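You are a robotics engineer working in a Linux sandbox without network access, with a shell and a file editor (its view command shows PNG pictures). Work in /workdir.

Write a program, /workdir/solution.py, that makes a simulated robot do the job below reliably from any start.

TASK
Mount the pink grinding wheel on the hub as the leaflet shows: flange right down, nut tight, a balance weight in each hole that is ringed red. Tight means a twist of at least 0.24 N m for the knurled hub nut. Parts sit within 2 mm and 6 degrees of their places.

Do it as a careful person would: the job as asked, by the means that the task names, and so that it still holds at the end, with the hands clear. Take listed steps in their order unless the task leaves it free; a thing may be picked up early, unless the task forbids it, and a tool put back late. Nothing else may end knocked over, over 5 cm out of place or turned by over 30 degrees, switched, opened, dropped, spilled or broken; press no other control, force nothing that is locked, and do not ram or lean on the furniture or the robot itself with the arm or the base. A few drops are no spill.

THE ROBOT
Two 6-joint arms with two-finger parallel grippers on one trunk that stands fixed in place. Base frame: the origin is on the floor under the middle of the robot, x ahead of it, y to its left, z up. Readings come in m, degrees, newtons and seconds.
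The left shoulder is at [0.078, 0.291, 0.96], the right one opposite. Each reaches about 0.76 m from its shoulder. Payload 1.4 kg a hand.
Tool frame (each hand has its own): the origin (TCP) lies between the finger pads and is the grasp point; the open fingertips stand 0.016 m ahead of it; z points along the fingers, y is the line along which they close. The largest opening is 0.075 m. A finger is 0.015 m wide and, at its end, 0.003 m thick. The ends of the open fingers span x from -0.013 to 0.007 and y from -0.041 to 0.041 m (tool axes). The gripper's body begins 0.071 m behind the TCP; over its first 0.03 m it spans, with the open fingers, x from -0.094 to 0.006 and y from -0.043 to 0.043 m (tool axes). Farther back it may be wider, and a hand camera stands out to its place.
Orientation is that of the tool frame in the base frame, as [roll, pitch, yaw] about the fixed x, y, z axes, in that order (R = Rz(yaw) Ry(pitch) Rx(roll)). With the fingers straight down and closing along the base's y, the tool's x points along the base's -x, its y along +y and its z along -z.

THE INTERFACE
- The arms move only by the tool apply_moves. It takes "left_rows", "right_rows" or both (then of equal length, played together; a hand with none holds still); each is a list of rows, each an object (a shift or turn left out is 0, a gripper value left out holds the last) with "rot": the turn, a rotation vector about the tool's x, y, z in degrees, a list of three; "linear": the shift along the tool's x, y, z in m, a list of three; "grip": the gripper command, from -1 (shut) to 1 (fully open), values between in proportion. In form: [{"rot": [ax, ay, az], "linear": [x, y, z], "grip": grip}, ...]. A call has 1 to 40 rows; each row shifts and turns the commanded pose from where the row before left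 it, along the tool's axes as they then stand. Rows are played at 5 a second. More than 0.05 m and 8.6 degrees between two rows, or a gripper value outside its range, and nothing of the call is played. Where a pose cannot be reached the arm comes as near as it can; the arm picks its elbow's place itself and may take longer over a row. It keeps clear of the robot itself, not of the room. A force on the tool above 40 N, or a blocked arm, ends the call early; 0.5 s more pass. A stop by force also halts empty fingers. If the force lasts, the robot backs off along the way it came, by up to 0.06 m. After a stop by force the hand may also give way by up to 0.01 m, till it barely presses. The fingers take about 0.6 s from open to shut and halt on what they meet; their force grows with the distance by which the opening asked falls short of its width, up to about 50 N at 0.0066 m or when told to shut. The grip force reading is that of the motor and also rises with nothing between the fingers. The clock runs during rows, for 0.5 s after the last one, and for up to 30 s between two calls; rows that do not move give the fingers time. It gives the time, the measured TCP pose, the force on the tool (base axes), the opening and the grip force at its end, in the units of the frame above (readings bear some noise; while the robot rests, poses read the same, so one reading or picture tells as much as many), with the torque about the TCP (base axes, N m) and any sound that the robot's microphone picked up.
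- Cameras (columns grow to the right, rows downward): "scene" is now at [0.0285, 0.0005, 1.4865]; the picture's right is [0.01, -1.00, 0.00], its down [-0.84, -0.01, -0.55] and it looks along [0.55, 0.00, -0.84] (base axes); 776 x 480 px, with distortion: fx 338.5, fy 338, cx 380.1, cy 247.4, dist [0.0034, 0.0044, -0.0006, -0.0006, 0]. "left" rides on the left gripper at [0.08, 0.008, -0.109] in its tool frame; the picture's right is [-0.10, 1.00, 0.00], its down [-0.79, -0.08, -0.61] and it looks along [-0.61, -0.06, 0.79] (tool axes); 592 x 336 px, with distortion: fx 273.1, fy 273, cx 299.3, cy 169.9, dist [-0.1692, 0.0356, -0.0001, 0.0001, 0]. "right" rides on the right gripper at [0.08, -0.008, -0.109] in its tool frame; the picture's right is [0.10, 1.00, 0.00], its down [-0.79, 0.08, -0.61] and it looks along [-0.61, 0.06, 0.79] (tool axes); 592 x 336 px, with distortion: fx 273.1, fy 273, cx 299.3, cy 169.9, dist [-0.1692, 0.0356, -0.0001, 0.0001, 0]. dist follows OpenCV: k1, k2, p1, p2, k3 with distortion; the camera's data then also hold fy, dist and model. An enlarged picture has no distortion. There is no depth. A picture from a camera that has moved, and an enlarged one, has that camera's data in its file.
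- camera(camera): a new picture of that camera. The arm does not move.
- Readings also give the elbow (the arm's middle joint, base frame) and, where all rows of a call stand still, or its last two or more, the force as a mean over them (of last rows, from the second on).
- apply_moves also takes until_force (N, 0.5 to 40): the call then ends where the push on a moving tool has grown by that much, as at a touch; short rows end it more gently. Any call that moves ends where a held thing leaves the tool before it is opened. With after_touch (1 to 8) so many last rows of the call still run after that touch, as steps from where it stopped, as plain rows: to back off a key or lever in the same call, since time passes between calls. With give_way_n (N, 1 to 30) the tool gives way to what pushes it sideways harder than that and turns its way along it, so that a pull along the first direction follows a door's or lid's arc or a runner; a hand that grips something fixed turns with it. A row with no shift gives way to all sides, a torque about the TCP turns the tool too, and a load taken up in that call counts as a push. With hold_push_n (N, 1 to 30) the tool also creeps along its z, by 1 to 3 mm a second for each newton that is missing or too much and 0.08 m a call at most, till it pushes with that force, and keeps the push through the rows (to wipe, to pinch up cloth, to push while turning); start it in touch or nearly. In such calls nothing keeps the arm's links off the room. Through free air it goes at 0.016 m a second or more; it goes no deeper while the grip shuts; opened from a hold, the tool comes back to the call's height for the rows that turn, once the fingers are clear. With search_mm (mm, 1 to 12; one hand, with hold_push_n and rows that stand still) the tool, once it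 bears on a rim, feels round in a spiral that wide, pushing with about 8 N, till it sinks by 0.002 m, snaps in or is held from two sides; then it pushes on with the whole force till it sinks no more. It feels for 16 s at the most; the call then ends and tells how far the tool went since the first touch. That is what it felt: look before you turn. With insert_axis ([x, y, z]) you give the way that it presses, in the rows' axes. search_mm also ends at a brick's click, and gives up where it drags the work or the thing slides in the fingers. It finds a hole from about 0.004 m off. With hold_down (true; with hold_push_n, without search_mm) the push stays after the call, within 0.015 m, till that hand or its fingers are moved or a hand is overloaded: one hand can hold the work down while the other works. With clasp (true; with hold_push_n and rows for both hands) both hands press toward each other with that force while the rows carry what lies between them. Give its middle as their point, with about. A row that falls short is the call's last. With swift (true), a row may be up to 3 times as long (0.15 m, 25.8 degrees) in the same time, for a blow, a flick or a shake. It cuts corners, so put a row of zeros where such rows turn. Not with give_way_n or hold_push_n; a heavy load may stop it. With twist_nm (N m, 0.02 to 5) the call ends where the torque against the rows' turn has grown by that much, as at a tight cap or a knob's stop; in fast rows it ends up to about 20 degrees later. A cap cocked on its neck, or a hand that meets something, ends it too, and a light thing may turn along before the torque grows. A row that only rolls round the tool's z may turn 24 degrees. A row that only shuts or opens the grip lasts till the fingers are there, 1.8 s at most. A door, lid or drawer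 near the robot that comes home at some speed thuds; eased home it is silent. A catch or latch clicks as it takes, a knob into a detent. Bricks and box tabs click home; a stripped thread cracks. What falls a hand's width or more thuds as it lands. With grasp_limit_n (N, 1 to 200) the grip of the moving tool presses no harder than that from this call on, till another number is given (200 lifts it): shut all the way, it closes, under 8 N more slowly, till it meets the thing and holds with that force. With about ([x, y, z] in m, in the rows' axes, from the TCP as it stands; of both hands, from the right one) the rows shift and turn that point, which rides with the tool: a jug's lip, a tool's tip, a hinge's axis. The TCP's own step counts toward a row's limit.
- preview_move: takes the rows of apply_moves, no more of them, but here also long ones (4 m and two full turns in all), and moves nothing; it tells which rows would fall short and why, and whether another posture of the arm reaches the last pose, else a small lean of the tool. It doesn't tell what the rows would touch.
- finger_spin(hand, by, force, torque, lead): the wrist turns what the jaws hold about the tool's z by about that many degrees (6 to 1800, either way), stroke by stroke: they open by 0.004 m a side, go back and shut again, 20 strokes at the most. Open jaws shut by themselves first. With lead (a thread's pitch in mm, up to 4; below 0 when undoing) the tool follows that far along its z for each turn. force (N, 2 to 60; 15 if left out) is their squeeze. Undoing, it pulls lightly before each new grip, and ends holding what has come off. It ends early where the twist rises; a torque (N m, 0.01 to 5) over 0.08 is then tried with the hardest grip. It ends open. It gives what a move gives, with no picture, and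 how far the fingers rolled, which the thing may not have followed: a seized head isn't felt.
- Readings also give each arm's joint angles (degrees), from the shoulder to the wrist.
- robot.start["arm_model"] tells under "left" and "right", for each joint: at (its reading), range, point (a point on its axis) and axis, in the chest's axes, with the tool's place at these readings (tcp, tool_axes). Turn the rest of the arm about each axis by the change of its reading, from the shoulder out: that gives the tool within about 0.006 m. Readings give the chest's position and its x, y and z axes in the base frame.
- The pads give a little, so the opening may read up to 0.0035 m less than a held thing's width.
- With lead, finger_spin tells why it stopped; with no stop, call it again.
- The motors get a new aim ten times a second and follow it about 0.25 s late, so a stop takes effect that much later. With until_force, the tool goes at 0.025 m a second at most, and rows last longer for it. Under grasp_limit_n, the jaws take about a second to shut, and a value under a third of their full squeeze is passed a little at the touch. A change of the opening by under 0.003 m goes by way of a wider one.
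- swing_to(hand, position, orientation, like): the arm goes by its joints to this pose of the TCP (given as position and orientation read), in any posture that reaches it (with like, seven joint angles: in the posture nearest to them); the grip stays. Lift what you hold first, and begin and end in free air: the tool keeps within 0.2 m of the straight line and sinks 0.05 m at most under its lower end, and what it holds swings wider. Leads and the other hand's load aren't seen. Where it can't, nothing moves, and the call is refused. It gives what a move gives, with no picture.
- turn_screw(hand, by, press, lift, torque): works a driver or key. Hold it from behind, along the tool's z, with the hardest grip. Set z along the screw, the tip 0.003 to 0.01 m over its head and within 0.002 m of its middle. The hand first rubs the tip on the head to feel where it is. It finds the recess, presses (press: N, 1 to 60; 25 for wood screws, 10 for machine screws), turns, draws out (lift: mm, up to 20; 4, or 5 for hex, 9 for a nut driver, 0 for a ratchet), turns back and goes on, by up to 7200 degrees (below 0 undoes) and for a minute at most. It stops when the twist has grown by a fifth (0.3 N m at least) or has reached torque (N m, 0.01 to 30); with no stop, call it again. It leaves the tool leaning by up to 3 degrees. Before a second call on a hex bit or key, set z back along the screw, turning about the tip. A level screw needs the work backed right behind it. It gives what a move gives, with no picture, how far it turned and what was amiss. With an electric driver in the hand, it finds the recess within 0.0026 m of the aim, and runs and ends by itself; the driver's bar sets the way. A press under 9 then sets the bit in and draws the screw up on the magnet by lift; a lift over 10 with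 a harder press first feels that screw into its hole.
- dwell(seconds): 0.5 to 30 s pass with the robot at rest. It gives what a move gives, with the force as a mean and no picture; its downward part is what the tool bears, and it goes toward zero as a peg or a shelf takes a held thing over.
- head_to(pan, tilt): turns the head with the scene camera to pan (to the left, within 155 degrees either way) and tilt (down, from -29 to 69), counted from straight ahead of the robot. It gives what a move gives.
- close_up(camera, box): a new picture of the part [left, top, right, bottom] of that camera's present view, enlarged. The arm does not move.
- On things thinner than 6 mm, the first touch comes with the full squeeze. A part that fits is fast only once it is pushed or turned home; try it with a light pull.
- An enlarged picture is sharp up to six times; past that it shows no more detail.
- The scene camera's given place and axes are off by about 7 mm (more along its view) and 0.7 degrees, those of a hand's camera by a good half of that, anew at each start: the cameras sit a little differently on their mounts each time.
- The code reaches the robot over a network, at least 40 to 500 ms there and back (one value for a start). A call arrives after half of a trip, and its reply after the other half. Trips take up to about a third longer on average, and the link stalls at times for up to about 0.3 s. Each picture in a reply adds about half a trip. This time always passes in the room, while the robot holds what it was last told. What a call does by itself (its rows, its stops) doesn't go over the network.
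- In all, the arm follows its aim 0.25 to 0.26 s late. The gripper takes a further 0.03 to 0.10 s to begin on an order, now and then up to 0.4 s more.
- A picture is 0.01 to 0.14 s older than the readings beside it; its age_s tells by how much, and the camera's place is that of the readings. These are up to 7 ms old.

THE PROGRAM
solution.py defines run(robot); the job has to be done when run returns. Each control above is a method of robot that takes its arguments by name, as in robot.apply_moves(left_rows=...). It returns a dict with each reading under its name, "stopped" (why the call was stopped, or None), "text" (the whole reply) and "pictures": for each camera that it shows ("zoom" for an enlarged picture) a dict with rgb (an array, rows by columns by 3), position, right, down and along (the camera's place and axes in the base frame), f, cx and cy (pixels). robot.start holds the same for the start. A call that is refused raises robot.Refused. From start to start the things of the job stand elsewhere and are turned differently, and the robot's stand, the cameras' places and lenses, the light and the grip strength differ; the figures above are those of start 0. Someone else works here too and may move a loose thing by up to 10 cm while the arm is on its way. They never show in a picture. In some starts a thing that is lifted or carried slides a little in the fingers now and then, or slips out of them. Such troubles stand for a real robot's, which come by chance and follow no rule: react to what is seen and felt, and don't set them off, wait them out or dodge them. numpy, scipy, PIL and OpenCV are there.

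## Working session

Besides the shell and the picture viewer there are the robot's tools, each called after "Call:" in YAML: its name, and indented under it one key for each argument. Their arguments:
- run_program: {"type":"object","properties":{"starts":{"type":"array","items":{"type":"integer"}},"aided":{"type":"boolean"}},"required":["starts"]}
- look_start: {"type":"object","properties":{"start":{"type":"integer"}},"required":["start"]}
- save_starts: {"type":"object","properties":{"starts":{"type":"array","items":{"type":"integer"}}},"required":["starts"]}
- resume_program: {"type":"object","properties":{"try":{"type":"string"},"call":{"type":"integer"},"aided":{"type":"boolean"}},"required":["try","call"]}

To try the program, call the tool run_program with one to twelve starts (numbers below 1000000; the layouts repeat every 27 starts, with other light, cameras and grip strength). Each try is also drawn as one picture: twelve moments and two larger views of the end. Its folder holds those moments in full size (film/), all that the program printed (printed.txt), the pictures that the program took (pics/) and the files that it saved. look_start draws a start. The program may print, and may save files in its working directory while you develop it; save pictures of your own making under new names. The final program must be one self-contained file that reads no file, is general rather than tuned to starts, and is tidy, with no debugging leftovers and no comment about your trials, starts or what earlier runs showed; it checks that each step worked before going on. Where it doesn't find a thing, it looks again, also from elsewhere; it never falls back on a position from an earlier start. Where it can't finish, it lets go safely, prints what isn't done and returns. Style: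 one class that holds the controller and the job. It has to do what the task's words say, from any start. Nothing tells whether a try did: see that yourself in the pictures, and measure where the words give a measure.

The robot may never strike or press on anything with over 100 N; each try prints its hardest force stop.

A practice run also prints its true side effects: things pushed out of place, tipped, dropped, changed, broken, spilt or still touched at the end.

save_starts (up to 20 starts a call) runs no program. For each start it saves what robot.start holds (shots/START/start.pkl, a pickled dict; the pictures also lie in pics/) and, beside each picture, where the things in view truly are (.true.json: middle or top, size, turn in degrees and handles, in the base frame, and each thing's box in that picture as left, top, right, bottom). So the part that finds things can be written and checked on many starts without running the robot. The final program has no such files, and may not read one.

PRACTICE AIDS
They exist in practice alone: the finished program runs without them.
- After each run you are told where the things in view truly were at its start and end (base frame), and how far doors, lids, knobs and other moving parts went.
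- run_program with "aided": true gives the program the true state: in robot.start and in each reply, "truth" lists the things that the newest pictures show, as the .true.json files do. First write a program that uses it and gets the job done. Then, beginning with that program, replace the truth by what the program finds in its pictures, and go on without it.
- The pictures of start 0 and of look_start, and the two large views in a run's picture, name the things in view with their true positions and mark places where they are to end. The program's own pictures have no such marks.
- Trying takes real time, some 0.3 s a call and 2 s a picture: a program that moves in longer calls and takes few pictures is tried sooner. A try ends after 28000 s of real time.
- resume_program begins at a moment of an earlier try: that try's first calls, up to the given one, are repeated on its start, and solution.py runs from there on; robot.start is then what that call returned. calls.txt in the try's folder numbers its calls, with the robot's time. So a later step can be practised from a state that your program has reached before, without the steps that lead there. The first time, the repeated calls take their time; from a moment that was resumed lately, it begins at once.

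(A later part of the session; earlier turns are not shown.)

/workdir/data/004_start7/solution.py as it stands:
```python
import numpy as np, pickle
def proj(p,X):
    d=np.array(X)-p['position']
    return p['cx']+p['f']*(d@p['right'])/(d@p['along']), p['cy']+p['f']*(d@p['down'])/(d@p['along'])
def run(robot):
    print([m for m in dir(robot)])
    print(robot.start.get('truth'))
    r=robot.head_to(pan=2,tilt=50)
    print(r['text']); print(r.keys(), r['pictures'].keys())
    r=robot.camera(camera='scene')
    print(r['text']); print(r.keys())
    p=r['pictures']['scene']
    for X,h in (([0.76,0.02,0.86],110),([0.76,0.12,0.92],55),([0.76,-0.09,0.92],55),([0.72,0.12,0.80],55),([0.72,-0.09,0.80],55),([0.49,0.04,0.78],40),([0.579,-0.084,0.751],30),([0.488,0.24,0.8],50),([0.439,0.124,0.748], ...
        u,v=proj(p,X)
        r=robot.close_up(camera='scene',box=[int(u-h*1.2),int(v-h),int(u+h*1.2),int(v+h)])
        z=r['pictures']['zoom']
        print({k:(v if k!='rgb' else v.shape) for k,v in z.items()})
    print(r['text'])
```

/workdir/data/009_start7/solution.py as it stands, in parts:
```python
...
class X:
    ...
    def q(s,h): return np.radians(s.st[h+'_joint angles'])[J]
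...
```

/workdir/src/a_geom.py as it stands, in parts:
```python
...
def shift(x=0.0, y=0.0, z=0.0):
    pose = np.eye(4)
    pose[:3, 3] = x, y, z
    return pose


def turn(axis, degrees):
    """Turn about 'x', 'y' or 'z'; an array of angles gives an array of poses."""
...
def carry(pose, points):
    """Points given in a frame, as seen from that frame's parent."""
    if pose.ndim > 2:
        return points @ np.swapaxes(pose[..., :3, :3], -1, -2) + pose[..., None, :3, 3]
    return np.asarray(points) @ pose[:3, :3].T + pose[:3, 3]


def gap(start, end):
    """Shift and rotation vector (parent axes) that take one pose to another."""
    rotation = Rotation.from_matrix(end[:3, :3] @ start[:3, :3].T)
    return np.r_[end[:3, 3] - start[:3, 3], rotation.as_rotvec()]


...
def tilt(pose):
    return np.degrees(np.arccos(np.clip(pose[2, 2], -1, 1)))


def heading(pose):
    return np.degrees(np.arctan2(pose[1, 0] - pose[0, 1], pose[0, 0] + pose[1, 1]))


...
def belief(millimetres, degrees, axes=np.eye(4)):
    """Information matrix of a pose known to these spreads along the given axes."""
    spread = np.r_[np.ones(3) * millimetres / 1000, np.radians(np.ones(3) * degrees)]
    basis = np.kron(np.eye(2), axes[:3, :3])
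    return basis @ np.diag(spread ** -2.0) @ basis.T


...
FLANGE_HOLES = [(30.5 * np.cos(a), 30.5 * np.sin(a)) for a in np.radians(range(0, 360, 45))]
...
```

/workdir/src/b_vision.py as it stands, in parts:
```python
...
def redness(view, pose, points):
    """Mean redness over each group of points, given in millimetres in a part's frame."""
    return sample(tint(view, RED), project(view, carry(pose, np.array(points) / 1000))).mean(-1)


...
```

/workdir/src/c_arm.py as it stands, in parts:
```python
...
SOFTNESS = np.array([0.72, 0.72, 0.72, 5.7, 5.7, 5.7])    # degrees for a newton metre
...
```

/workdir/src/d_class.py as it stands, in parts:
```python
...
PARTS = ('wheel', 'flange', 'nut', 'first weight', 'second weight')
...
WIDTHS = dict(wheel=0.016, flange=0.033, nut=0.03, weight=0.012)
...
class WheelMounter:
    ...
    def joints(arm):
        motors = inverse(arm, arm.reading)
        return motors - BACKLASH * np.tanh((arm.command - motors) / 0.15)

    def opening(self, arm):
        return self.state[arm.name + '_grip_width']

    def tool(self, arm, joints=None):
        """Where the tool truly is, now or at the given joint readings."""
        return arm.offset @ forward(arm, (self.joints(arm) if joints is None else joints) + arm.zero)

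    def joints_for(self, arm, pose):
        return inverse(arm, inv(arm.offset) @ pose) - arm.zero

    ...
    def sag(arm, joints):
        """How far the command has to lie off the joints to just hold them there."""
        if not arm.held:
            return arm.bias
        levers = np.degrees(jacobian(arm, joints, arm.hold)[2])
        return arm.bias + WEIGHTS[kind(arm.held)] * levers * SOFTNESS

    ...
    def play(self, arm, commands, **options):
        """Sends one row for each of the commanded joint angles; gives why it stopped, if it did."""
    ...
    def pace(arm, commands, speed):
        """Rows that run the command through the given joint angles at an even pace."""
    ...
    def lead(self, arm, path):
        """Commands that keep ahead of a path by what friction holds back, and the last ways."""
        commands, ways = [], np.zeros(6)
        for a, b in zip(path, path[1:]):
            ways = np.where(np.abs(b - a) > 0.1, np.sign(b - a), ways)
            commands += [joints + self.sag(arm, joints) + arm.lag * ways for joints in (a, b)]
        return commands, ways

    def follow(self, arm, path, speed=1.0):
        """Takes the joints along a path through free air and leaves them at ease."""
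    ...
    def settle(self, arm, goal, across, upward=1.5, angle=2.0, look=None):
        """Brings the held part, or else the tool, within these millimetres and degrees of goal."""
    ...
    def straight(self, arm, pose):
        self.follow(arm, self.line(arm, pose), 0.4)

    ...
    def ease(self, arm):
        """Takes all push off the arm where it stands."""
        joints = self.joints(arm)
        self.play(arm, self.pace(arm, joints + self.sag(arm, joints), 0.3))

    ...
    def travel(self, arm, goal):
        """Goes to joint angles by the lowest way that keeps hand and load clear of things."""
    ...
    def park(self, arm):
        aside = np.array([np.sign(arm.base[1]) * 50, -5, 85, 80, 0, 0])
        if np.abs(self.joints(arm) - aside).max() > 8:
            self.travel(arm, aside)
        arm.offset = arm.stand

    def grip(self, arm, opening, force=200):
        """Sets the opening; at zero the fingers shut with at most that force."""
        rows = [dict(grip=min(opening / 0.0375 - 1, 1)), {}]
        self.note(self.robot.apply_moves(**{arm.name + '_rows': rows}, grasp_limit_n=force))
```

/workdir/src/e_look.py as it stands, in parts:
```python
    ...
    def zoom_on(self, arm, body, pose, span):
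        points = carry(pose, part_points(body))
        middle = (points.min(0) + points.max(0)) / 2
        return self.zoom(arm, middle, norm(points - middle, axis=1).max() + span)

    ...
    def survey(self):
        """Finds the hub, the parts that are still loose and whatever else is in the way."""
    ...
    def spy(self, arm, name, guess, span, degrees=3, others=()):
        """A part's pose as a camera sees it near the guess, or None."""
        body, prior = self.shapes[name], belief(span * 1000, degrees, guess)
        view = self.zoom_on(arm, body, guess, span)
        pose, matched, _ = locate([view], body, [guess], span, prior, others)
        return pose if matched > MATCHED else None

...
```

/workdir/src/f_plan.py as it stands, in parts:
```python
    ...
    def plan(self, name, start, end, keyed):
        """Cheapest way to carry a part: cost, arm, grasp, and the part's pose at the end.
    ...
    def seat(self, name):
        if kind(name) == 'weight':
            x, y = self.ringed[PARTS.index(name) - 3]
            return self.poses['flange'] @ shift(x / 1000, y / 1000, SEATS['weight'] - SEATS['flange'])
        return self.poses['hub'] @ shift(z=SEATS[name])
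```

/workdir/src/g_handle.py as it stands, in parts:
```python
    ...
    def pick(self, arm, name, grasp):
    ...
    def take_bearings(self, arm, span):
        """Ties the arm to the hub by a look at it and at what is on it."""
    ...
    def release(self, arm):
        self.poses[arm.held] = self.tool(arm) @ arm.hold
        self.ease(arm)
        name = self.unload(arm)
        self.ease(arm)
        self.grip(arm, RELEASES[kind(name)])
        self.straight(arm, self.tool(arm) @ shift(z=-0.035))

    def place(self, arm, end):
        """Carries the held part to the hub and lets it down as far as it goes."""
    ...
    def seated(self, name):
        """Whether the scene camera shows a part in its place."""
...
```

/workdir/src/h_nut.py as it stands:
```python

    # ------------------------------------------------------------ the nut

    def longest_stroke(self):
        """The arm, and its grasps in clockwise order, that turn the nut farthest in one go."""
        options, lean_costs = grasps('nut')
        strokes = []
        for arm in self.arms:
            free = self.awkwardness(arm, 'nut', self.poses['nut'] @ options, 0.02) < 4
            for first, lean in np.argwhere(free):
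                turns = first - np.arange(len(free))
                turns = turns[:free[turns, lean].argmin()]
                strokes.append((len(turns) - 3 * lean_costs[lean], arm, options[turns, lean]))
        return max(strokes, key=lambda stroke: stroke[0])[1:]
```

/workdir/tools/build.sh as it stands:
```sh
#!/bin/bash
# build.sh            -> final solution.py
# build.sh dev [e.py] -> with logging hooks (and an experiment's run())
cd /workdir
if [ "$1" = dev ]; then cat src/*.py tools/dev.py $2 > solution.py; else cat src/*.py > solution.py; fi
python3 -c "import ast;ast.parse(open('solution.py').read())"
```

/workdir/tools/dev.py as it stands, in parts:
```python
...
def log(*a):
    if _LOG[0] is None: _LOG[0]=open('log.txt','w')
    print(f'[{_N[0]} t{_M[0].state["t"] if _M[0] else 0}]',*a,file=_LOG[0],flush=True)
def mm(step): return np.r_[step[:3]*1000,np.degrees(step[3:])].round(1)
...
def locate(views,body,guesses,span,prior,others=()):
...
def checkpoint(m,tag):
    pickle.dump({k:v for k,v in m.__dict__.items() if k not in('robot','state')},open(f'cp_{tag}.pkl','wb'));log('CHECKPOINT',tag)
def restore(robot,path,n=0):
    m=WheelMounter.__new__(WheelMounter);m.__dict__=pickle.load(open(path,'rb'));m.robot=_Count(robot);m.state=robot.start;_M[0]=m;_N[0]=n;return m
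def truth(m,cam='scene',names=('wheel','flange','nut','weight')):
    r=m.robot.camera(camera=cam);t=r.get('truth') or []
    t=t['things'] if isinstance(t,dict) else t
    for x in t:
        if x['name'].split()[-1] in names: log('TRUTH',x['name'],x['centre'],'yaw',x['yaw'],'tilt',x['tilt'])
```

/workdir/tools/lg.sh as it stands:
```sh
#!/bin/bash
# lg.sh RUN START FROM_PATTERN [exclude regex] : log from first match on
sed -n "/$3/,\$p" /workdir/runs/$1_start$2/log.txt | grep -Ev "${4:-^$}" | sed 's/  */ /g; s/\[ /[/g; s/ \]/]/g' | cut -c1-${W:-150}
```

Call:
resume_program:
  try: "028_start4"
  call: 202
  aided: true

```text
start 4: the program ran to its end; ended at 357 s after 47 calls; force stops 0; side effects: wheel nut is still touched; picture: runs/029_start4/film.png
truly, at the start (base frame, m): pink grinding wheel middle [0.414, 0.164, 0.814], turned -63.0 degrees; wheel flange middle [0.55, -0.066, 0.751], turned -21.0 degrees; balance weight middle [0.386, -0.036, 0.751], turned 40.0 degrees; balance weight middle [0.376, -0.179, 0.751], turned -165.0 degrees; knurled hub nut middle [0.362, 0.021, 0.748], turned -31.0 degrees; wheel cradle middle [0.414, 0.164, 0.762], turned -63.0 degrees; small beech block middle [0.442, -0.16, 0.751], turned -90.0 degrees
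truly, at the end (base frame, m): pink grinding wheel middle [0.502, 0.05, 0.81], turned -49.0 degrees; wheel flange middle [0.502, 0.05, 0.829], turned -88.0 degrees; balance weight middle [0.369, -0.039, 0.746], turned 100.0 degrees; balance weight middle [0.376, -0.179, 0.751], turned -165.0 degrees; knurled hub nut middle [0.502, 0.05, 0.854], turned 78.0 degrees; wheel cradle middle [0.409, 0.163, 0.762], turned -63.0 degrees; leaflet middle [0.731, 0.01, 0.873], turned -86.0 degrees; small beech block middle [0.442, -0.16, 0.751], turned -90.0 degrees
```

```bash
cd /workdir && W=200 tools/lg.sh 029 4 .
```

```text
[205 t273.6] grip (0.042,) 0.0425 0.1
[206 t275.9] follow l 1 [-30. 41. 66. 51. 2. 4.] err [-0.16 0.28 -0.1 0.12 -0.13 -0.04] bias [0. -0.1 0. -0.1 0. 0.] lag [0.3 2. 1. 1.1 1.3 0.8]
[207 t275.9] TRUTH knurled hub nut [0.502, 0.05, 0.857] yaw -36.0 tilt 0
[207 t275.9] STROKE left 21 20.0
[208 t277.4] grip (0.05,) 0.0504 0.0
[209 t282.0] follow l 3 [-34. 60. 31. 84. -19. -82.] err [-0.21 0.87 -1.79 0.9 -0.02 0.02] bias [0.1 -0.5 0.7 -0.3 0. -0.] lag [0.2 1.6 0.2 0.6 1.3 0.8]
[210 t282.0] fit x q 0.69 d [1.5 1.8 -0.3 -0.2 -0.1 -0.3] at [500.2 55.6 743.] tilt 0.6
[211 t285.2] follow l 1 [-32. 58. 44. 74. -19. -80.] err [-0.39 0.78 -0.33 0.84 -0.15 -0.14] bias [0.2 -0.8 0.9 -0.7 0. 0.1] lag [0.4 2. 0.4 1. 1.2 0.8]
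[212 t285.2] fit x q 0.73 d [-0.9 1.7 0.2 -0.3 0.3 0.2] at [497.9 55.5 743.5] tilt 0.6
[213 t287.6] follow l 1 [-32. 58. 43. 74. -19. -80.] err [-0.11 -0.1 0.53 -0.16 -0.03 0.01] bias [0.3 -0.8 0.7 -0.6 0. 0.1] lag [0.4 2. 0.6 1.1 1.2 0.8]
[214 t287.6] fit x q 0.73 d [-0.5 -0.2 -0.7 -0.2 0.2 -0.1] at [498.2 53.7 742.6] tilt 0.5
[214 t287.6] settle 3 calls, left [1.2 0.2 1.1 -0.7 -0.5 0.2]
[215 t287.6] fit nut q 0.58 d [-0.2 -0. 0.1 -0.1 0.3 -0.] at [498.2 54.4 852.4] tilt 0.4
[215 t287.6] NUT [-0.2 -0. 9.1 -0.1 0.3 -0.]
[216 t290.5] grip (0, 20) 0.0309 18.6
[217 t296.3] STROKE end False [-27. 56. 48. 70. 20. 72.] behind [0.25 -0.01 -0.37 0.19 -0.36 0.54] ways [1. 1. -1. 1. 1. 1.] M [0.1, -0.01, 0.1] F [-10.0, 3.8, 0.0] 0.031
[218 t296.3] TRUTH knurled hub nut [0.502, 0.05, 0.856] yaw 173.0 tilt 0
[220 t299.2] grip (0.05,) 0.0499 0.1
[221 t305.1] follow l 21 [-32. 56. 45. 73. -19. -80.] err [-0.02 -0.37 0.23 -0.07 -0.12 0.38] bias [0.3 -0.6 0.6 -0.6 0.1 -0.1] lag [0.4 2.2 0.7 1.1 1.1 1.]
[222 t305.1] fit x q 0.73 d [-0.2 -0.6 -0.4 -0.3 0.1 -0.2] at [498.5 53.3 742.9] tilt 0.6
[223 t307.1] tap [0. 0. 0.5 -0.55 0.16 0.] got [-0.02 0.13 0.77 -0.72 0.01 -0.03]
[224 t307.1] fit x q 0.74 d [-0.4 -0.5 0.1 -0.3 0.2 -0.1] at [498.4 53.3 743.4] tilt 0.6
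[225 t309.1] tap [0. 0. -0.61 0.45 0.17 0.] got [0.08 -0.06 -1.11 0.61 0.29 0.05]
[226 t309.1] fit x q 0.71 d [0.1 -0.7 -0.7 -0.4 0.2 -0.1] at [498.9 53.2 742.6] tilt 0.7
[227 t311.1] tap [0. 0. 0.69 -0.4 0.03 0.] got [0. -0.16 0.76 -0.61 -0.14 0.03]
[228 t311.1] fit x q 0.73 d [-0.1 0.5 -0.2 -0.1 0.1 -0.1] at [498.7 54.4 743.1] tilt 0.5
[228 t311.1] settle 7 calls, left [-1.1 0.6 -1.1 0.2 0.3 0.2]
[229 t311.1] fit nut q 0.59 d [0.2 0.3 -1. 0.1 0.1 -0.] at [498.6 54.7 851.4] tilt 0.3
[229 t311.1] NUT [0.2 0.3 8.1 0.1 0.1 -0.]
[230 t314.4] grip (0, 20) 0.0309 19.5
[231 t320.1] STROKE end False [-27. 55. 47. 70. 21. 72.] behind [0.23 -0.13 0.47 -0.55 -0.87 0.47] ways [1. 1. -1. 1. 1. 1.] M [0.1, 0.05, 0.11] F [-11.1, 3.4, -0.4] 0.0308
[232 t320.1] TRUTH knurled hub nut [0.502, 0.05, 0.856] yaw 23.0 tilt 0
[234 t322.9] grip (0.05,) 0.0499 0.0
[235 t329.1] follow l 21 [-32. 56. 46. 72. -19. -80.] err [-0.03 -0.12 0.17 -0.15 -0.12 0.18] bias [0.3 -0.6 0.5 -0.6 0.1 -0.1] lag [0.4 2.2 0.8 1.2 1.1 1.1]
[236 t329.1] fit x q 0.72 d [-1.9 -0.5 -1.1 -0.1 0.4 -0.2] at [496.9 53.3 742.2] tilt 0.5
[236 t329.1] settle 1 calls, left [-1.3 -0.5 -1.2 0.1 0.3 0.1]
[237 t329.1] fit nut q 0.61 d [0.3 0.4 -0.7 0.1 0.1 0.] at [498.7 54.8 850.7] tilt 0.2
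[237 t329.1] NUT [0.3 0.4 7.4 0.1 0.1 0.]
[238 t332.0] grip (0, 20) 0.0309 18.0
[239 t337.9] STROKE end False [-27. 55. 47. 70. 21. 73.] behind [0.28 -0.03 0.5 -0.41 -0.79 0.15] ways [1. 1. -1. 1. 1. 1.] M [0.11, 0.01, 0.12] F [-8.5, 2.2, -0.2] 0.0307
[240 t337.9] TRUTH knurled hub nut [0.502, 0.05, 0.855] yaw -129.0 tilt 0
[242 t340.7] grip (0.05,) 0.0497 0.0
[243 t346.8] follow l 21 [-32. 57. 45. 73. -19. -80.] err [0.04 0.67 -1.22 0.68 0.23 -0.07] bias [0.3 -0.8 0.9 -0.8 0. -0.1] lag [0.4 1.9 0.2 0.8 1.2 1.1]
[244 t346.8] fit x q 0.74 d [0.9 -1.5 0.8 -0.5 0.1 -0.2] at [499.6 52.3 744.1] tilt 0.8
[244 t346.8] settle 1 calls, left [0.2 0.3 1.3 -0. -0.3 -0.1]
[245 t346.8] fit nut q 0.59 d [0.1 0.2 -0.4 0.1 0.1 -0.] at [498.4 54.6 850.3] tilt 0.2
[245 t346.8] NUT [0.1 0.2 7. 0.1 0.1 -0.]
[246 t349.8] grip (0, 20) 0.031 18.7
[247 t355.4] STROKE end False [-27. 55. 49. 69. 20. 73.] behind [0.25 0.02 -1.08 0.73 -0.21 0.24] ways [1. 1. -1. 1. 1. 1.] M [0.07, -0.02, 0.09] F [-9.4, 3.3, -0.1] 0.0307
[248 t355.4] TRUTH knurled hub nut [0.502, 0.05, 0.854] yaw 78.0 tilt 0
[249 t357.0] CHECKPOINT s
```

```bash
cd /workdir && cp runs/029_start4/cp_s.pkl data/cp/s4_s.pkl; cat > /tmp/e.py <<'EOF'
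KEEP=False
def run(robot):
    m=restore(robot,'/workdir/data/cp/s4_s.pkl',249)
    n='nut'
    a,S=m.longest_stroke();log('STROKE',a.name,len(S),180-tilt(S[0]))
    for k,F in enumerate([10]*12+[15,20,25]):
        P=m.poses[n]@S
        m.grip(a,.05)
        m.follow(a,m.joints_for(a,P[::-1]))
        m.settle(a,P[0],2.5,2,3,lambda:m.take_bearings(a,.006))
        seen=m.spy(a,n,m.poses[n],.004,1);log('NUT',mm(gap(m.seat(n),seen)) if seen is not None else None)
        if seen is not None: m.poses[n][2,3]=seen[2,3]
        checkpoint(m,'k%d'%k)
        m.grip(a,0,F)
        path=np.vstack([m.joints(a),m.joints_for(a,shift(z=-.001)@P[1:])])
        c,w=m.lead(a,path);rows=m.pace(a,c,1)
        st=m.play(a,rows+[rows[-1]]*2);q=m.joints(a)
        log('STROKE end',F,st,q.round(0),'behind',a.command-q-m.sag(a,q)-a.lag*w,'M',m.state[a.name+'_moment'],'F',m.state[a.name+'_wrist_force'],m.opening(a),m.state[a.name+'_grasp_force'])
        truth(m,a.name,[n]);m.ease(a)
    checkpoint(m,'s')
EOF
tools/build.sh dev /tmp/e.py
```

```text
(no output)
```

Call:
resume_program:
  try: "029_start4"
  call: 249
  aided: true

```text
start 4: the program ran to its end; ended at 657 s after 139 calls; force stops 0; side effects: wheel nut is still touched; picture: runs/030_start4/film.png
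truly, at the start (base frame, m): pink grinding wheel middle [0.414, 0.164, 0.814], turned -63.0 degrees; wheel flange middle [0.55, -0.066, 0.751], turned -21.0 degrees; balance weight middle [0.386, -0.036, 0.751], turned 40.0 degrees; balance weight middle [0.376, -0.179, 0.751], turned -165.0 degrees; knurled hub nut middle [0.362, 0.021, 0.748], turned -31.0 degrees; wheel cradle middle [0.414, 0.164, 0.762], turned -63.0 degrees; small beech block middle [0.442, -0.16, 0.751], turned -90.0 degrees
truly, at the end (base frame, m): pink grinding wheel middle [0.502, 0.05, 0.81], turned -49.0 degrees; wheel flange middle [0.502, 0.05, 0.829], turned -89.0 degrees; balance weight middle [0.369, -0.039, 0.746], turned 100.0 degrees; balance weight middle [0.376, -0.179, 0.751], turned -165.0 degrees; knurled hub nut middle [0.502, 0.05, 0.848], turned -75.0 degrees; wheel cradle middle [0.409, 0.163, 0.762], turned -63.0 degrees; leaflet middle [0.731, 0.01, 0.873], turned -86.0 degrees; small beech block middle [0.442, -0.16, 0.751], turned -90.0 degrees
```

```bash
cd /workdir && W=200 tools/lg.sh 030 4 . 'fit x|grip|follow|settle|tap'
```

```text
[249 t357.0] STROKE left 22 25.0
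[253 t364.9] fit nut q 0.64 d [0.5 0.5 -1. 0. -0.1 0.] at [498.8 55. 849.3] tilt 0.4
[253 t364.9] NUT [0.5 0.5 6. 0. -0.1 0.]
[253 t364.9] CHECKPOINT k0
[255 t374.3] STROKE end 10 False [-25. 58. 44. 75. 27. 83.] behind [0.11 -0.35 0.43 -0.63 -0.83 -0.12] M [0.1, -0.03, 0.08] F [-8.9, 1.9, 0.2] 0.0309 10.0
[256 t374.3] TRUTH knurled hub nut [0.502, 0.05, 0.854] yaw -80.0 tilt 0
[261 t383.4] fit nut q 0.55 d [-1.1 -0.9 0.4 -0.4 0.4 -0.] at [497.3 53.6 849.7] tilt 0.8
[261 t383.4] NUT [-1.1 -0.9 6.4 -0.4 0.4 -0.]
[261 t383.4] CHECKPOINT k1
[263 t393.1] STROKE end 10 False [-26. 58. 43. 75. 26. 82.] behind [0.29 -0.56 1.2 -1.24 -0.59 0.22] M [0.1, -0.01, 0.12] F [-11.6, 3.3, 0.5] 0.0305 10.7
[264 t393.1] TRUTH knurled hub nut [0.502, 0.05, 0.853] yaw 128.0 tilt 0
[275 t408.4] fit nut q 0.59 d [0.2 0.2 -1.5 -0.1 -0. -0.] at [498.6 54.6 848.3] tilt 0.5
[275 t408.4] NUT [0.2 0.2 5. -0.1 -0. -0.]
[275 t408.4] CHECKPOINT k2
[277 t417.5] STROKE end 10 False [-25. 57. 45. 74. 26. 83.] behind [0.17 0.03 -0.13 -0.29 -0.68 -0.01] M [0.05, -0.18, 0.08] F [-12.1, 3.2, -0.3] 0.0307 10.3
[278 t417.5] TRUTH knurled hub nut [0.502, 0.05, 0.853] yaw -24.0 tilt 0
[285 t428.9] fit nut q 0.58 d [0.4 0.5 -0.9 0.2 -0. 0.] at [498.8 54.9 847.4] tilt 0.3
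[285 t428.9] NUT [0.4 0.5 4.1 0.2 -0. 0.]
[285 t428.9] CHECKPOINT k3
[287 t438.5] STROKE end 10 False [-25. 58. 45. 74. 27. 82.] behind [0.17 0.01 -0.02 -0.3 -0.79 0.37] M [0.09, 0.01, 0.08] F [-10.3, 2.7, -0.1] 0.0311 12.4
[288 t438.5] TRUTH knurled hub nut [0.502, 0.05, 0.852] yaw -180.0 tilt 0
[293 t447.8] fit nut q 0.55 d [-0.1 0. -0.3 -0.1 -0. -0.] at [498.3 54.4 847.1] tilt 0.5
[293 t447.8] NUT [-0.1 0. 3.8 -0.1 -0. -0.]
[293 t447.8] CHECKPOINT k4
[295 t457.3] STROKE end 10 False [-25. 58. 45. 74. 26. 82.] behind [0.16 -0.3 0.24 -0.45 -0.62 0.28] M [0.13, 0.02, 0.12] F [-11.1, 3.4, 0.3] 0.0315 13.0
[296 t457.3] TRUTH knurled hub nut [0.502, 0.05, 0.851] yaw 23.0 tilt 0
[301 t466.5] fit nut q 0.53 d [-0.6 -0.5 -0.3 -0.2 0.3 -0.] at [497.8 53.9 846.8] tilt 0.5
[301 t466.5] NUT [-0.6 -0.5 3.5 -0.2 0.3 -0.]
[301 t466.5] CHECKPOINT k5
[303 t476.0] STROKE end 10 False [-25. 57. 46. 73. 26. 82.] behind [0.25 0.45 -0.87 0.33 -0.57 0.26] M [0.13, 0.02, 0.07] F [-12.1, 3.7, -0.5] 0.0308 12.0
[304 t476.0] TRUTH knurled hub nut [0.502, 0.05, 0.851] yaw -135.0 tilt 0
[315 t492.1] fit nut q 0.52 d [-1.3 -1.1 -0.1 -0.3 0.6 -0.] at [497.1 53.3 846.7] tilt 0.8
[315 t492.1] NUT [-1.3 -1.1 3.4 -0.3 0.6 -0.]
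[315 t492.1] CHECKPOINT k6
[317 t501.4] STROKE end 10 False [-25. 57. 46. 73. 27. 83.] behind [0.24 0.45 -0.76 0.13 -0.65 0.19] M [0.09, 0.01, 0.1] F [-11.8, 3.9, -0.7] 0.0307 8.9
[318 t501.4] TRUTH knurled hub nut [0.502, 0.05, 0.85] yaw 69.0 tilt 0
[323 t510.7] fit nut q 0.59 d [0.4 0.6 -2. 0.3 0.1 0.] at [498.8 55. 844.7] tilt 0.1
[323 t510.7] NUT [0.4 0.6 1.4 0.3 0.1 0.]
[323 t510.7] CHECKPOINT k7
[325 t520.3] STROKE end 10 False [-25. 57. 46. 73. 26. 83.] behind [0.19 -0.16 -0.32 0.01 -0.77 -0.04] M [0.07, -0.05, 0.07] F [-12.6, 2.8, -0.3] 0.0308 12.5
[326 t520.3] TRUTH knurled hub nut [0.502, 0.05, 0.849] yaw -87.0 tilt 0
[331 t529.5] fit nut q 0.61 d [0.4 0.5 -0.6 0.2 0. 0.] at [498.8 55. 844.1] tilt 0.2
[331 t529.5] NUT [0.4 0.5 0.8 0.2 0. 0.]
[331 t529.5] CHECKPOINT k8
[333 t539.1] STROKE end 10 False [-25. 57. 46. 73. 26. 83.] behind [0.18 -0.07 -0.27 -0.04 -0.56 0.14] M [0.09, 0.02, 0.07] F [-11.1, 3.3, 0.3] 0.0314 13.4
[334 t539.1] TRUTH knurled hub nut [0.502, 0.05, 0.849] yaw 116.0 tilt 0
[339 t548.3] fit nut q 0.55 d [0.3 0.3 -0.4 0.1 -0. 0.] at [498.7 54.7 843.7] tilt 0.3
[339 t548.3] NUT [0.3 0.3 0.4 0.1 -0. 0.]
[339 t548.3] CHECKPOINT k9
[341 t557.7] STROKE end 10 False [-25. 57. 46. 73. 26. 82.] behind [0.2 -0.2 -0.16 -0.04 -0.4 0.73] M [0.11, 0.04, 0.18] F [-11.6, 4.1, -1.2] 0.0315 9.6
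[342 t557.7] TRUTH knurled hub nut [0.502, 0.05, 0.848] yaw -41.0 tilt 0
[347 t567.0] fit nut q 0.58 d [0.2 0.3 -0.7 0.2 0.1 0.] at [498.6 54.7 843.] tilt 0.2
[347 t567.0] NUT [0.2 0.3 -0.3 0.2 0.1 0.]
[347 t567.0] CHECKPOINT k10
[349 t576.6] STROKE end 10 False [-25. 58. 45. 74. 27. 83.] behind [0.2 -0.7 1.2 -1.28 -0.98 0.03] M [0.07, -0.07, 0.13] F [-12.7, 3.9, 0.2] 0.0309 8.3
[350 t576.6] TRUTH knurled hub nut [0.502, 0.05, 0.848] yaw -55.0 tilt 0
[355 t585.7] fit nut q 0.58 d [0.1 0.1 0.1 0.1 0.1 0.] at [498.5 54.5 843.1] tilt 0.2
[355 t585.7] NUT [0.1 0.1 -0.1 0.1 0.1 0.]
[355 t585.7] CHECKPOINT k11
[357 t595.1] STROKE end 10 False [-25. 57. 46. 73. 27. 82.] behind [0.17 0.1 -0.29 -0.08 -0.82 0.38] M [0.07, -0.09, 0.13] F [-12.0, 2.6, 0.2] 0.031 9.9
[358 t595.1] TRUTH knurled hub nut [0.502, 0.05, 0.848] yaw -57.0 tilt 0
[363 t604.1] fit nut q 0.55 d [0.2 0.1 -0.1 0.1 0.1 -0.] at [498.6 54.5 843.1] tilt 0.2
[363 t604.1] NUT [0.2 0.1 -0.2 0.1 0.1 -0.]
[363 t604.1] CHECKPOINT k12
[365 t607.5] TEXT apply_moves ['stopped in row 13 (left hand): the held thing left the tool; the commanded pose is now the measured one']
[366 t611.6] STROKE end 15 stopped in row 13 (left hand): the held thing left the tool; the commanded pose is now the measured one [-30. 39. 79. 30. -2. -9.] behind [-0.54 -2.86 2.07 -1.41 -1.19 -0.91
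[367 t611.6] TRUTH knurled hub nut [0.502, 0.05, 0.848] yaw -57.0 tilt 0
[372 t623.1] fit nut q 0.58 d [0.3 0.1 -0. 0.1 0. 0.] at [498.7 54.6 843.1] tilt 0.3
[372 t623.1] NUT [0.3 0.1 -0.2 0.1 0. 0.]
[372 t623.1] CHECKPOINT k13
[374 t632.4] STROKE end 20 False [-25. 58. 46. 73. 27. 82.] behind [0.06 -0.29 0.17 -0.44 -1.66 0.66] M [0.05, -0.07, 0.18] F [-13.1, 2.7, 0.4] 0.0314 19.1
[375 t632.4] TRUTH knurled hub nut [0.502, 0.05, 0.848] yaw -60.0 tilt 0
[384 t646.0] fit nut q 0.58 d [-0.1 -0.4 0.4 -0.2 0.2 -0.] at [498.3 54. 843.4] tilt 0.5
[384 t646.0] NUT [-0.1 -0.4 0.1 -0.2 0.2 -0.]
[384 t646.0] CHECKPOINT k14
[386 t655.0] STROKE end 25 False [-25. 57. 47. 72. 28. 81.] behind [0.08 0.31 -1.13 0.74 -2.03 1.65] M [0.08, -0.04, 0.32] F [-12.6, 2.3, -0.4] 0.0305 21.4
[387 t655.0] TRUTH knurled hub nut [0.502, 0.05, 0.848] yaw -75.0 tilt 0
[388 t656.6] CHECKPOINT s
```

```bash
cd /workdir && W=400 tools/lg.sh 030 4 'CHECKPOINT k12' | head -24; ls runs/030_start4/pics | tail -42 | grep png | tr '\n' ' '; cat runs/030_start4/printed.txt
```

```text
[363 t604.1] CHECKPOINT k12
[364 t607.5] grip (0, 15) 0.0313 9.8
[365 t607.5] TEXT apply_moves ['stopped in row 13 (left hand): the held thing left the tool; the commanded pose is now the measured one']
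[366 t611.6] STROKE end 15 stopped in row 13 (left hand): the held thing left the tool; the commanded pose is now the measured one [-30. 39. 79. 30. -2. -9.] behind [-0.54 -2.86 2.07 -1.41 -1.19 -0.91] M [0.0, 0.0, -0.01] F [1.7, -1.1, -0.1] 0.0 39.4
[367 t611.6] TRUTH knurled hub nut [0.502, 0.05, 0.848] yaw -57.0 tilt 0
[369 t614.4] grip (0.05,) 0.0503 0.0
[370 t623.1] follow l 22 [-33. 55. 50. 68. -24. -82.] err [0.48 0.35 -0.35 0.13 0.09 -0.27] bias [0.1 -0.4 0.3 -0.3 0.1 -0.1] lag [0.7 2.6 1.8 1.6 1.2 1.1]
[371 t623.1] fit x q 0.73 d [1.6 1.9 -0.5 -0.3 0. 0.2] at [500.4 55.8 742.8] tilt 0.6
[371 t623.1] settle 1 calls, left [-1. -0.8 1.2 -0. -0. -0.3]
[372 t623.1] fit nut q 0.58 d [0.3 0.1 -0. 0.1 0. 0.] at [498.7 54.6 843.1] tilt 0.3
[372 t623.1] NUT [0.3 0.1 -0.2 0.1 0. 0.]
[372 t623.1] CHECKPOINT k13
[373 t626.2] grip (0, 20) 0.0314 19.2
[374 t632.4] STROKE end 20 False [-25. 58. 46. 73. 27. 82.] behind [0.06 -0.29 0.17 -0.44 -1.66 0.66] M [0.05, -0.07, 0.18] F [-13.1, 2.7, 0.4] 0.0314 19.1
[375 t632.4] TRUTH knurled hub nut [0.502, 0.05, 0.848] yaw -60.0 tilt 0
[377 t635.2] grip (0.05,) 0.0502 0.0
[378 t641.5] follow l 22 [-33. 56. 50. 69. -23. -81.] err [0.15 0.71 -0.78 0.49 0.35 0.08] bias [0.1 -0.6 0.5 -0.4 -0. -0.1] lag [0.8 2.2 1.4 1.4 1.4 1.2]
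[379 t641.5] fit x q 0.72 d [0.2 -0.3 -0.5 -0.3 -0. -0.3] at [498.9 53.6 742.8] tilt 0.6
[380 t643.7] tap [0. 0. -0.58 0.57 0.08 0.] got [-0.19 0.09 0.45 0.09 0.22 -0.19]
[381 t643.7] fit x q 0.72 d [-0.3 -0.9 -0.5 -0.1 -0.1 -0.2] at [498.4 52.9 742.8] tilt 0.5
[382 t646.0] tap [0. 0. -1.19 0.69 -0.18 0.] got [0.04 -0.1 -0.79 0.46 -0.31 0.2]
[383 t646.0] fit x q 0.74 d [1.2 -0.2 0.2 -0.2 -0.1 -0.3] at [499.9 53.7 743.5] tilt 0.6
[383 t646.0] settle 5 calls, left [0.8 -1.1 1.6 -0.2 -0.8 -0.3]
[384 t646.0] fit nut q 0.58 d [-0.1 -0.4 0.4 -0.2 0.2 -0.] at [498.3 54. 843.4] tilt 0.5
382_left.png 386_zoom.png 387_zoom.png 391_left.png 395_zoom.png 396_zoom.png 399_left.png 403_zoom.png 404_zoom.png 408_left.png 412_zoom.png 413_zoom.png 417_left.png 422_zoom.png 423_zoom.png 426_left.png 430_zoom.png 432_zoom.png 434_zoom.png 435_zoom.png 438_left.png 
```

```bash
cd /workdir && cp runs/030_start4/cp_k9.pkl data/cp/s4_k9.pkl; cat > /tmp/e.py <<'EOF'
KEEP=False
def run(robot):
    m=restore(robot,'/workdir/data/cp/s4_k9.pkl',339)
    n='nut'
    a,S=m.longest_stroke();log('STROKE',a.name,len(S),180-tilt(S[0]))
    P=m.poses[n]@S
    m.grip(a,0)
    m.follow(a,m.joints_for(a,P[1:14]));m.grip(a,.05);m.follow(a,m.joints_for(a,P[:14][::-1]))
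    m.settle(a,P[0],2.5,2,3,lambda:m.take_bearings(a,.006));m.grip(a,0);checkpoint(m,'t');truth(m,a.name,[n])
    prev=m.joints(a)
    for k in range(1,20):
        q1=m.joints_for(a,m.poses[n]@turn('z',-6*k)@S[0])
        c,w=m.lead(a,[prev,q1]);prev=q1
        st=m.play(a,m.pace(a,c[-1:],.5)+[c[-1]]*2);q=m.joints(a)
        log('STEP',6*k,st,'turned %.1f'%heading(inv(m.poses[n])@m.tool(a)@inv(S[0])),'off',(carry(inv(m.tool(a)),m.poses[n][:3,3]+(0,0,.01))*1000).round(1),'behind',a.command-q-m.sag(a,q)-a.lag*w,'M',m.state[a.name+'_moment'],'F',m.state[a.name+'_wrist_force'],m.opening(a),m.state[a.name+'_grasp_force'])
        truth(m,a.name,[n])
        if st: break
    m.ease(a);m.grip(a,.05);truth(m,a.name,[n]);m.straight(a,m.tool(a)@shift(z=-.035));m.park(a)
    checkpoint(m,'s')
EOF
tools/build.sh dev /tmp/e.py
```

```text
(no output)
```

Call:
resume_program:
  try: "030_start4"
  call: 339
  aided: true

```text
start 4: the program ran to its end; ended at 612 s after 50 calls; force stops 0; side effects: none; picture: runs/031_start4/film.png
truly, at the start (base frame, m): pink grinding wheel middle [0.414, 0.164, 0.814], turned -63.0 degrees; wheel flange middle [0.55, -0.066, 0.751], turned -21.0 degrees; balance weight middle [0.386, -0.036, 0.751], turned 40.0 degrees; balance weight middle [0.376, -0.179, 0.751], turned -165.0 degrees; knurled hub nut middle [0.362, 0.021, 0.748], turned -31.0 degrees; wheel cradle middle [0.414, 0.164, 0.762], turned -63.0 degrees; small beech block middle [0.442, -0.16, 0.751], turned -90.0 degrees
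truly, at the end (base frame, m): pink grinding wheel middle [0.502, 0.05, 0.81], turned -49.0 degrees; wheel flange middle [0.502, 0.05, 0.829], turned -89.0 degrees; balance weight middle [0.369, -0.039, 0.746], turned 100.0 degrees; balance weight middle [0.376, -0.179, 0.751], turned -165.0 degrees; knurled hub nut middle [0.502, 0.05, 0.848], turned -91.0 degrees
```

```bash
cd /workdir && W=200 tools/lg.sh 031 4 . 'fit x|grip|follow|settle|tap' | sed 's/TRUTH knurled hub nut//'
```

```text
[339 t549.2] STROKE left 22 20.0
[345 t563.1] CHECKPOINT t
[346 t563.1]  [0.502, 0.05, 0.848] yaw 18.0 tilt 0
[347 t565.2] STEP 6 False turned -6.4 off [-0. 0. 13.] behind [-0.08 0.44 -0.39 0.38 -0.03 -0.53] M [0.11, -0.02, 0.08] F [8.2, -6.5, -0.2] 0.0298 50.2
[348 t565.2]  [0.502, 0.05, 0.848] yaw 11.0 tilt 0
[349 t567.2] STEP 12 False turned -12.3 off [-0.4 0.4 13.1] behind [0.02 0.15 0.15 -0.05 0.07 -0.32] M [-0.28, -0.27, 0.13] F [8.8, -6.1, 0.9] 0.0298 50.5
[350 t567.2]  [0.502, 0.05, 0.848] yaw 5.0 tilt 0
[351 t569.1] STEP 18 False turned -18.1 off [0.4 -0.3 12.6] behind [-0.12 0.13 0.14 -0.05 0.03 -0.25] M [-0.05, -0.2, 0.13] F [8.5, -7.1, 1.1] 0.0298 51.2
[352 t569.1]  [0.502, 0.05, 0.848] yaw -1.0 tilt 0
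[353 t571.1] STEP 24 False turned -24.1 off [0.3 -0.1 12.6] behind [-0.15 -0. 0.39 -0.25 -0.11 -0.24] M [-0.05, -0.18, 0.1] F [9.2, -6.7, 0.0] 0.0298 50.4
[354 t571.1]  [0.502, 0.05, 0.848] yaw -7.0 tilt 0
[355 t573.0] STEP 30 False turned -30.6 off [0.3 0.2 12.7] behind [-0.1 0.13 0.14 0.11 -0.14 -0.7] M [0.0, -0.04, 0.11] F [9.9, -6.7, -0.2] 0.0298 51.0
[356 t573.0]  [0.502, 0.05, 0.848] yaw -13.0 tilt 0
[357 t575.0] STEP 36 False turned -36.4 off [0.4 0.2 12.7] behind [-0.04 0.33 -0.25 0.47 0.04 -0.46] M [0.1, -0.02, 0.11] F [9.6, -6.9, 0.6] 0.0298 50.9
[358 t575.0]  [0.502, 0.05, 0.848] yaw -19.0 tilt 0
[359 t577.0] STEP 42 False turned -42.4 off [0.4 0.1 12.6] behind [-0.06 0.31 -0.21 0.44 -0.05 -0.52] M [0.09, -0.02, 0.13] F [9.3, -6.8, 0.7] 0.0298 50.9
[360 t577.0]  [0.502, 0.05, 0.848] yaw -25.0 tilt 0
[361 t578.9] STEP 48 False turned -48.2 off [0.4 0.3 12.7] behind [-0.07 0.32 -0.22 0.45 -0.14 -0.28] M [0.07, -0.01, 0.09] F [8.9, -7.1, 0.7] 0.0298 51.3
[362 t578.9]  [0.502, 0.05, 0.848] yaw -31.0 tilt 0
[363 t580.9] STEP 54 False turned -54.3 off [0.4 0.4 12.8] behind [-0.03 0.36 -0.3 0.53 -0.1 -0.27] M [0.12, -0.15, 0.19] F [7.4, -6.3, 0.2] 0.0298 51.1
[364 t580.9]  [0.502, 0.05, 0.848] yaw -37.0 tilt 0
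[365 t582.8] STEP 60 False turned -60.0 off [0.5 0.5 12.8] behind [-0.02 0.47 -0.5 0.72 -0.08 -0.01] M [0.24, 0.07, 0.21] F [10.0, -7.1, 0.9] 0.0298 51.1
[366 t582.8]  [0.502, 0.05, 0.848] yaw -43.0 tilt 0
[367 t584.8] STEP 66 False turned -65.6 off [0.5 0.5 12.8] behind [-0.01 0.28 -0.13 0.35 -0.03 0.38] M [0.14, -0.15, 0.27] F [7.1, -6.4, -0.4] 0.0298 50.6
[368 t584.8]  [0.502, 0.05, 0.848] yaw -48.0 tilt 0
[369 t586.7] STEP 72 False turned -71.5 off [0.6 0.6 12.8] behind [-0.02 0.54 -0.62 0.84 -0.08 0.54] M [0.23, 0.1, 0.29] F [8.7, -6.8, 0.3] 0.0298 51.1
[370 t586.7]  [0.502, 0.05, 0.848] yaw -54.0 tilt 0
[371 t588.7] STEP 78 False turned -77.2 off [-0.5 0.9 11.8] behind [-0.01 0.4 -0.66 0.79 -0.13 0.92] M [0.11, 0.01, 0.35] F [-2.0, -0.1, 0.4] 0.0298 51.0
[372 t588.7]  [0.502, 0.05, 0.848] yaw -60.0 tilt 0
[373 t590.6] STEP 84 False turned -82.6 off [-0.7 1.1 11.8] behind [0.01 0.47 -0.78 0.86 0.02 1.5] M [0.02, 0.02, 0.45] F [-7.2, 2.5, -3.3] 0.0298 51.0
[374 t590.6]  [0.502, 0.05, 0.848] yaw -65.0 tilt 0
[375 t592.6] STEP 90 False turned -88.4 off [-1.2 1. 10.8] behind [-0.05 0.45 -1.02 1.14 -0.09 1.73] M [0.09, -0.08, 0.53] F [-9.3, 1.9, -0.8] 0.0298 50.9
[376 t592.6]  [0.502, 0.05, 0.848] yaw -71.0 tilt 0
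[377 t594.5] STEP 96 False turned -94.0 off [-1.3 1.2 10.7] behind [-0.07 0.03 -0.24 0.41 -0.12 2.14] M [0.11, -0.08, 0.52] F [-9.2, 2.8, -0.6] 0.0298 50.6
[378 t594.5]  [0.502, 0.05, 0.848] yaw -76.0 tilt 0
[379 t596.6] STEP 102 False turned -99.3 off [-1.2 1.5 10.6] behind [-0.09 0.41 -1. 1.18 -0.18 2.81] M [0.08, -0.28, 0.66] F [-10.6, 1.8, 0.7] 0.0302 50.7
[380 t596.6]  [0.502, 0.05, 0.848] yaw -81.0 tilt 0
[381 t598.6] STEP 108 False turned -105.0 off [-1. 1.5 10.5] behind [-0.03 0.06 -0.33 0.61 -0. 3.2] M [0.09, -0.05, 0.77] F [-11.1, 1.9, 0.2] 0.0302 50.8
[382 t598.6]  [0.502, 0.05, 0.848] yaw -86.0 tilt 0
[383 t600.8] STEP 114 False turned -110.9 off [-0.6 1.8 10.4] behind [-0.05 -0.14 0.05 0.35 -0.2 3.34] M [0.09, -0.1, 0.82] F [-9.4, 2.3, -0.5] 0.0303 51.5
[384 t600.8]  [0.502, 0.05, 0.848] yaw -91.0 tilt 0
[387 t603.8]  [0.502, 0.05, 0.848] yaw -91.0 tilt 0
[389 t611.8] CHECKPOINT s
```

```bash
cd /workdir && cp runs/031_start4/cp_s.pkl data/cp/s4_tight.pkl
cat >> src/h_nut.py <<'EOF'

    def twist_to(self, arm, poses, **options):
        """Turns the gripped nut through tool poses: the twist that it then bears, or None if stopped."""
        commands, ways = self.lead(arm, np.vstack([self.joints(arm), self.joints_for(arm, poses)]))
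        if not self.play(arm, self.pace(arm, commands[1:], 1) + [commands[-1]] * 2, **options):
            behind = arm.command - self.joints(arm) - arm.bias - arm.lag * ways
            return behind[5] / SOFTNESS[5] * -self.tool(arm)[2, 2]

    def stroke(self, arm, poses, stepwise):
        """One clockwise stroke with the nut gripped anew; as twist_to."""
        self.grip(arm, 0)
        if abs(self.opening(arm) - WIDTHS['nut']) > 0.003:
            raise RuntimeError('the fingers missed the nut')
        for part in poses[1:, None] if stepwise else [poses[1:]]:
            twist = self.twist_to(arm, part, twist_nm=2 * TWIST if stepwise else TWIST / 2)
            if twist is None or twist > TWIST:
                break
        self.ease(arm)
        self.grip(arm, 0.05)
        return twist

    def screw(self):
        """Runs the nut down its thread and tightens it."""
        arm, grips = self.longest_stroke()
        self.grip(arm, 0.05)
        self.travel(arm, self.joints_for(arm, self.poses['nut'] @ grips[0] @ shift(z=-0.035)))
        self.take_bearings(arm, 0.02)
        self.straight(arm, self.poses['nut'] @ grips[0])
        twist = 0
        for _ in range(int(MOST_TURNS * 48 / len(grips))):
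            self.settle(arm, self.poses['nut'] @ grips[0], 2.5, 2, 3, lambda: self.follow_nut(arm))
            poses, stepwise = self.poses['nut'] @ grips, twist is None or twist > TWIST / 3
            twist = self.stroke(arm, shift(z=-0.001) @ poses, stepwise)
            if stepwise and twist is not None and twist > TWIST:
                return self.straight(arm, self.tool(arm) @ shift(z=-0.035))
            reached = norm(poses - self.tool(arm), axis=(1, 2)).argmin()
            self.follow(arm, self.joints_for(arm, poses[reached::-1]))
        raise RuntimeError('the nut does not get tight')

    def follow_nut(self, arm):
        """Looks how far down its thread the nut has come."""
        self.take_bearings(arm, 0.006)
        guess = self.seat('nut')
        guess[2, 3] = self.poses['nut'][2, 3]
        view = self.zoom_on(arm, self.shapes['nut'], guess, 0.006)
        pose, matched, _ = locate([view], self.shapes['nut'], [guess], 0.004, belief((0.05, 0.05, 4), 0.3))
        if matched > 0.3:
            self.poses['nut'] = pose
EOF
cat >> src/g_handle.py <<'EOF'

    def find_rings(self):
        """Notes which holes of the mounted flange are ringed red."""
        pose = self.poses['flange']
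        circle = carry(turn('z', np.arange(0, 360, 20)), [(5.2, 0, 10)])[:, 0]
        reds = redness(self.zoom_on(None, self.shapes['flange'], pose, 0.005), pose,
                       [circle + (x, y, 0) for x, y in FLANGE_HOLES])
        log('REDS',reds)
        self.ringed = [FLANGE_HOLES[i] for i in np.argsort(reds)[-2:]]
EOF
cat > /tmp/e.py <<'EOF'
KEEP=True
def run(robot):
    m=restore(robot,'/workdir/data/cp/s4_tight.pkl',389)
    m.mounted.append('nut');m.poses['nut']=m.seat('nut');m.survey()
    v=m.zoom_on(None,m.shapes['flange'],m.poses['flange'],.005)
    p,q,_=locate([v],m.shapes['flange'],[m.poses['flange']],.003,belief(1,(1,1,5)),[(m.shapes[n],m.poses[n]) for n in('hub','nut')])
    m.poses['flange']=m.poses['flange']@turn('z',heading(inv(m.poses['flange'])@p))
    m.find_rings()
    for n in PARTS[3:]:
        c,a,G,E=m.plan(n,m.poses[n],m.seat(n),False);log('PLAN',c,a.name,180-tilt(G),tilt(m.poses[n]))
        m.pick(a,n,G);checkpoint(m,'held'+n[0])
        m.place(a,E);truth(m,a.name,['weight'])
        m.release(a);truth(m,a.name,['weight'])
        m.park(a)
        if not m.seated(n): return
        m.poses[n]=m.seat(n);m.mounted.append(n);checkpoint(m,n[0])
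EOF
tools/build.sh dev /tmp/e.py
```

```text
(no output)
```

Call:
resume_program:
  try: "031_start4"
  call: 389
  aided: true

```text
start 4: the program ran to its end; ended at 694 s after 58 calls; force stops 0; side effects: none; picture: runs/032_start4/film.png
truly, at the start (base frame, m): pink grinding wheel middle [0.414, 0.164, 0.814], turned -63.0 degrees; wheel flange middle [0.55, -0.066, 0.751], turned -21.0 degrees; balance weight middle [0.386, -0.036, 0.751], turned 40.0 degrees; balance weight middle [0.376, -0.179, 0.751], turned -165.0 degrees; knurled hub nut middle [0.362, 0.021, 0.748], turned -31.0 degrees; wheel cradle middle [0.414, 0.164, 0.762], turned -63.0 degrees; small beech block middle [0.442, -0.16, 0.751], turned -90.0 degrees
truly, at the end (base frame, m): pink grinding wheel middle [0.502, 0.05, 0.81], turned -49.0 degrees; wheel flange middle [0.502, 0.05, 0.829], turned -89.0 degrees; balance weight middle [0.369, -0.039, 0.746], turned 100.0 degrees; balance weight middle [0.502, 0.081, 0.832], turned -175.0 degrees; knurled hub nut middle [0.502, 0.05, 0.848], turned -91.0 degrees
```

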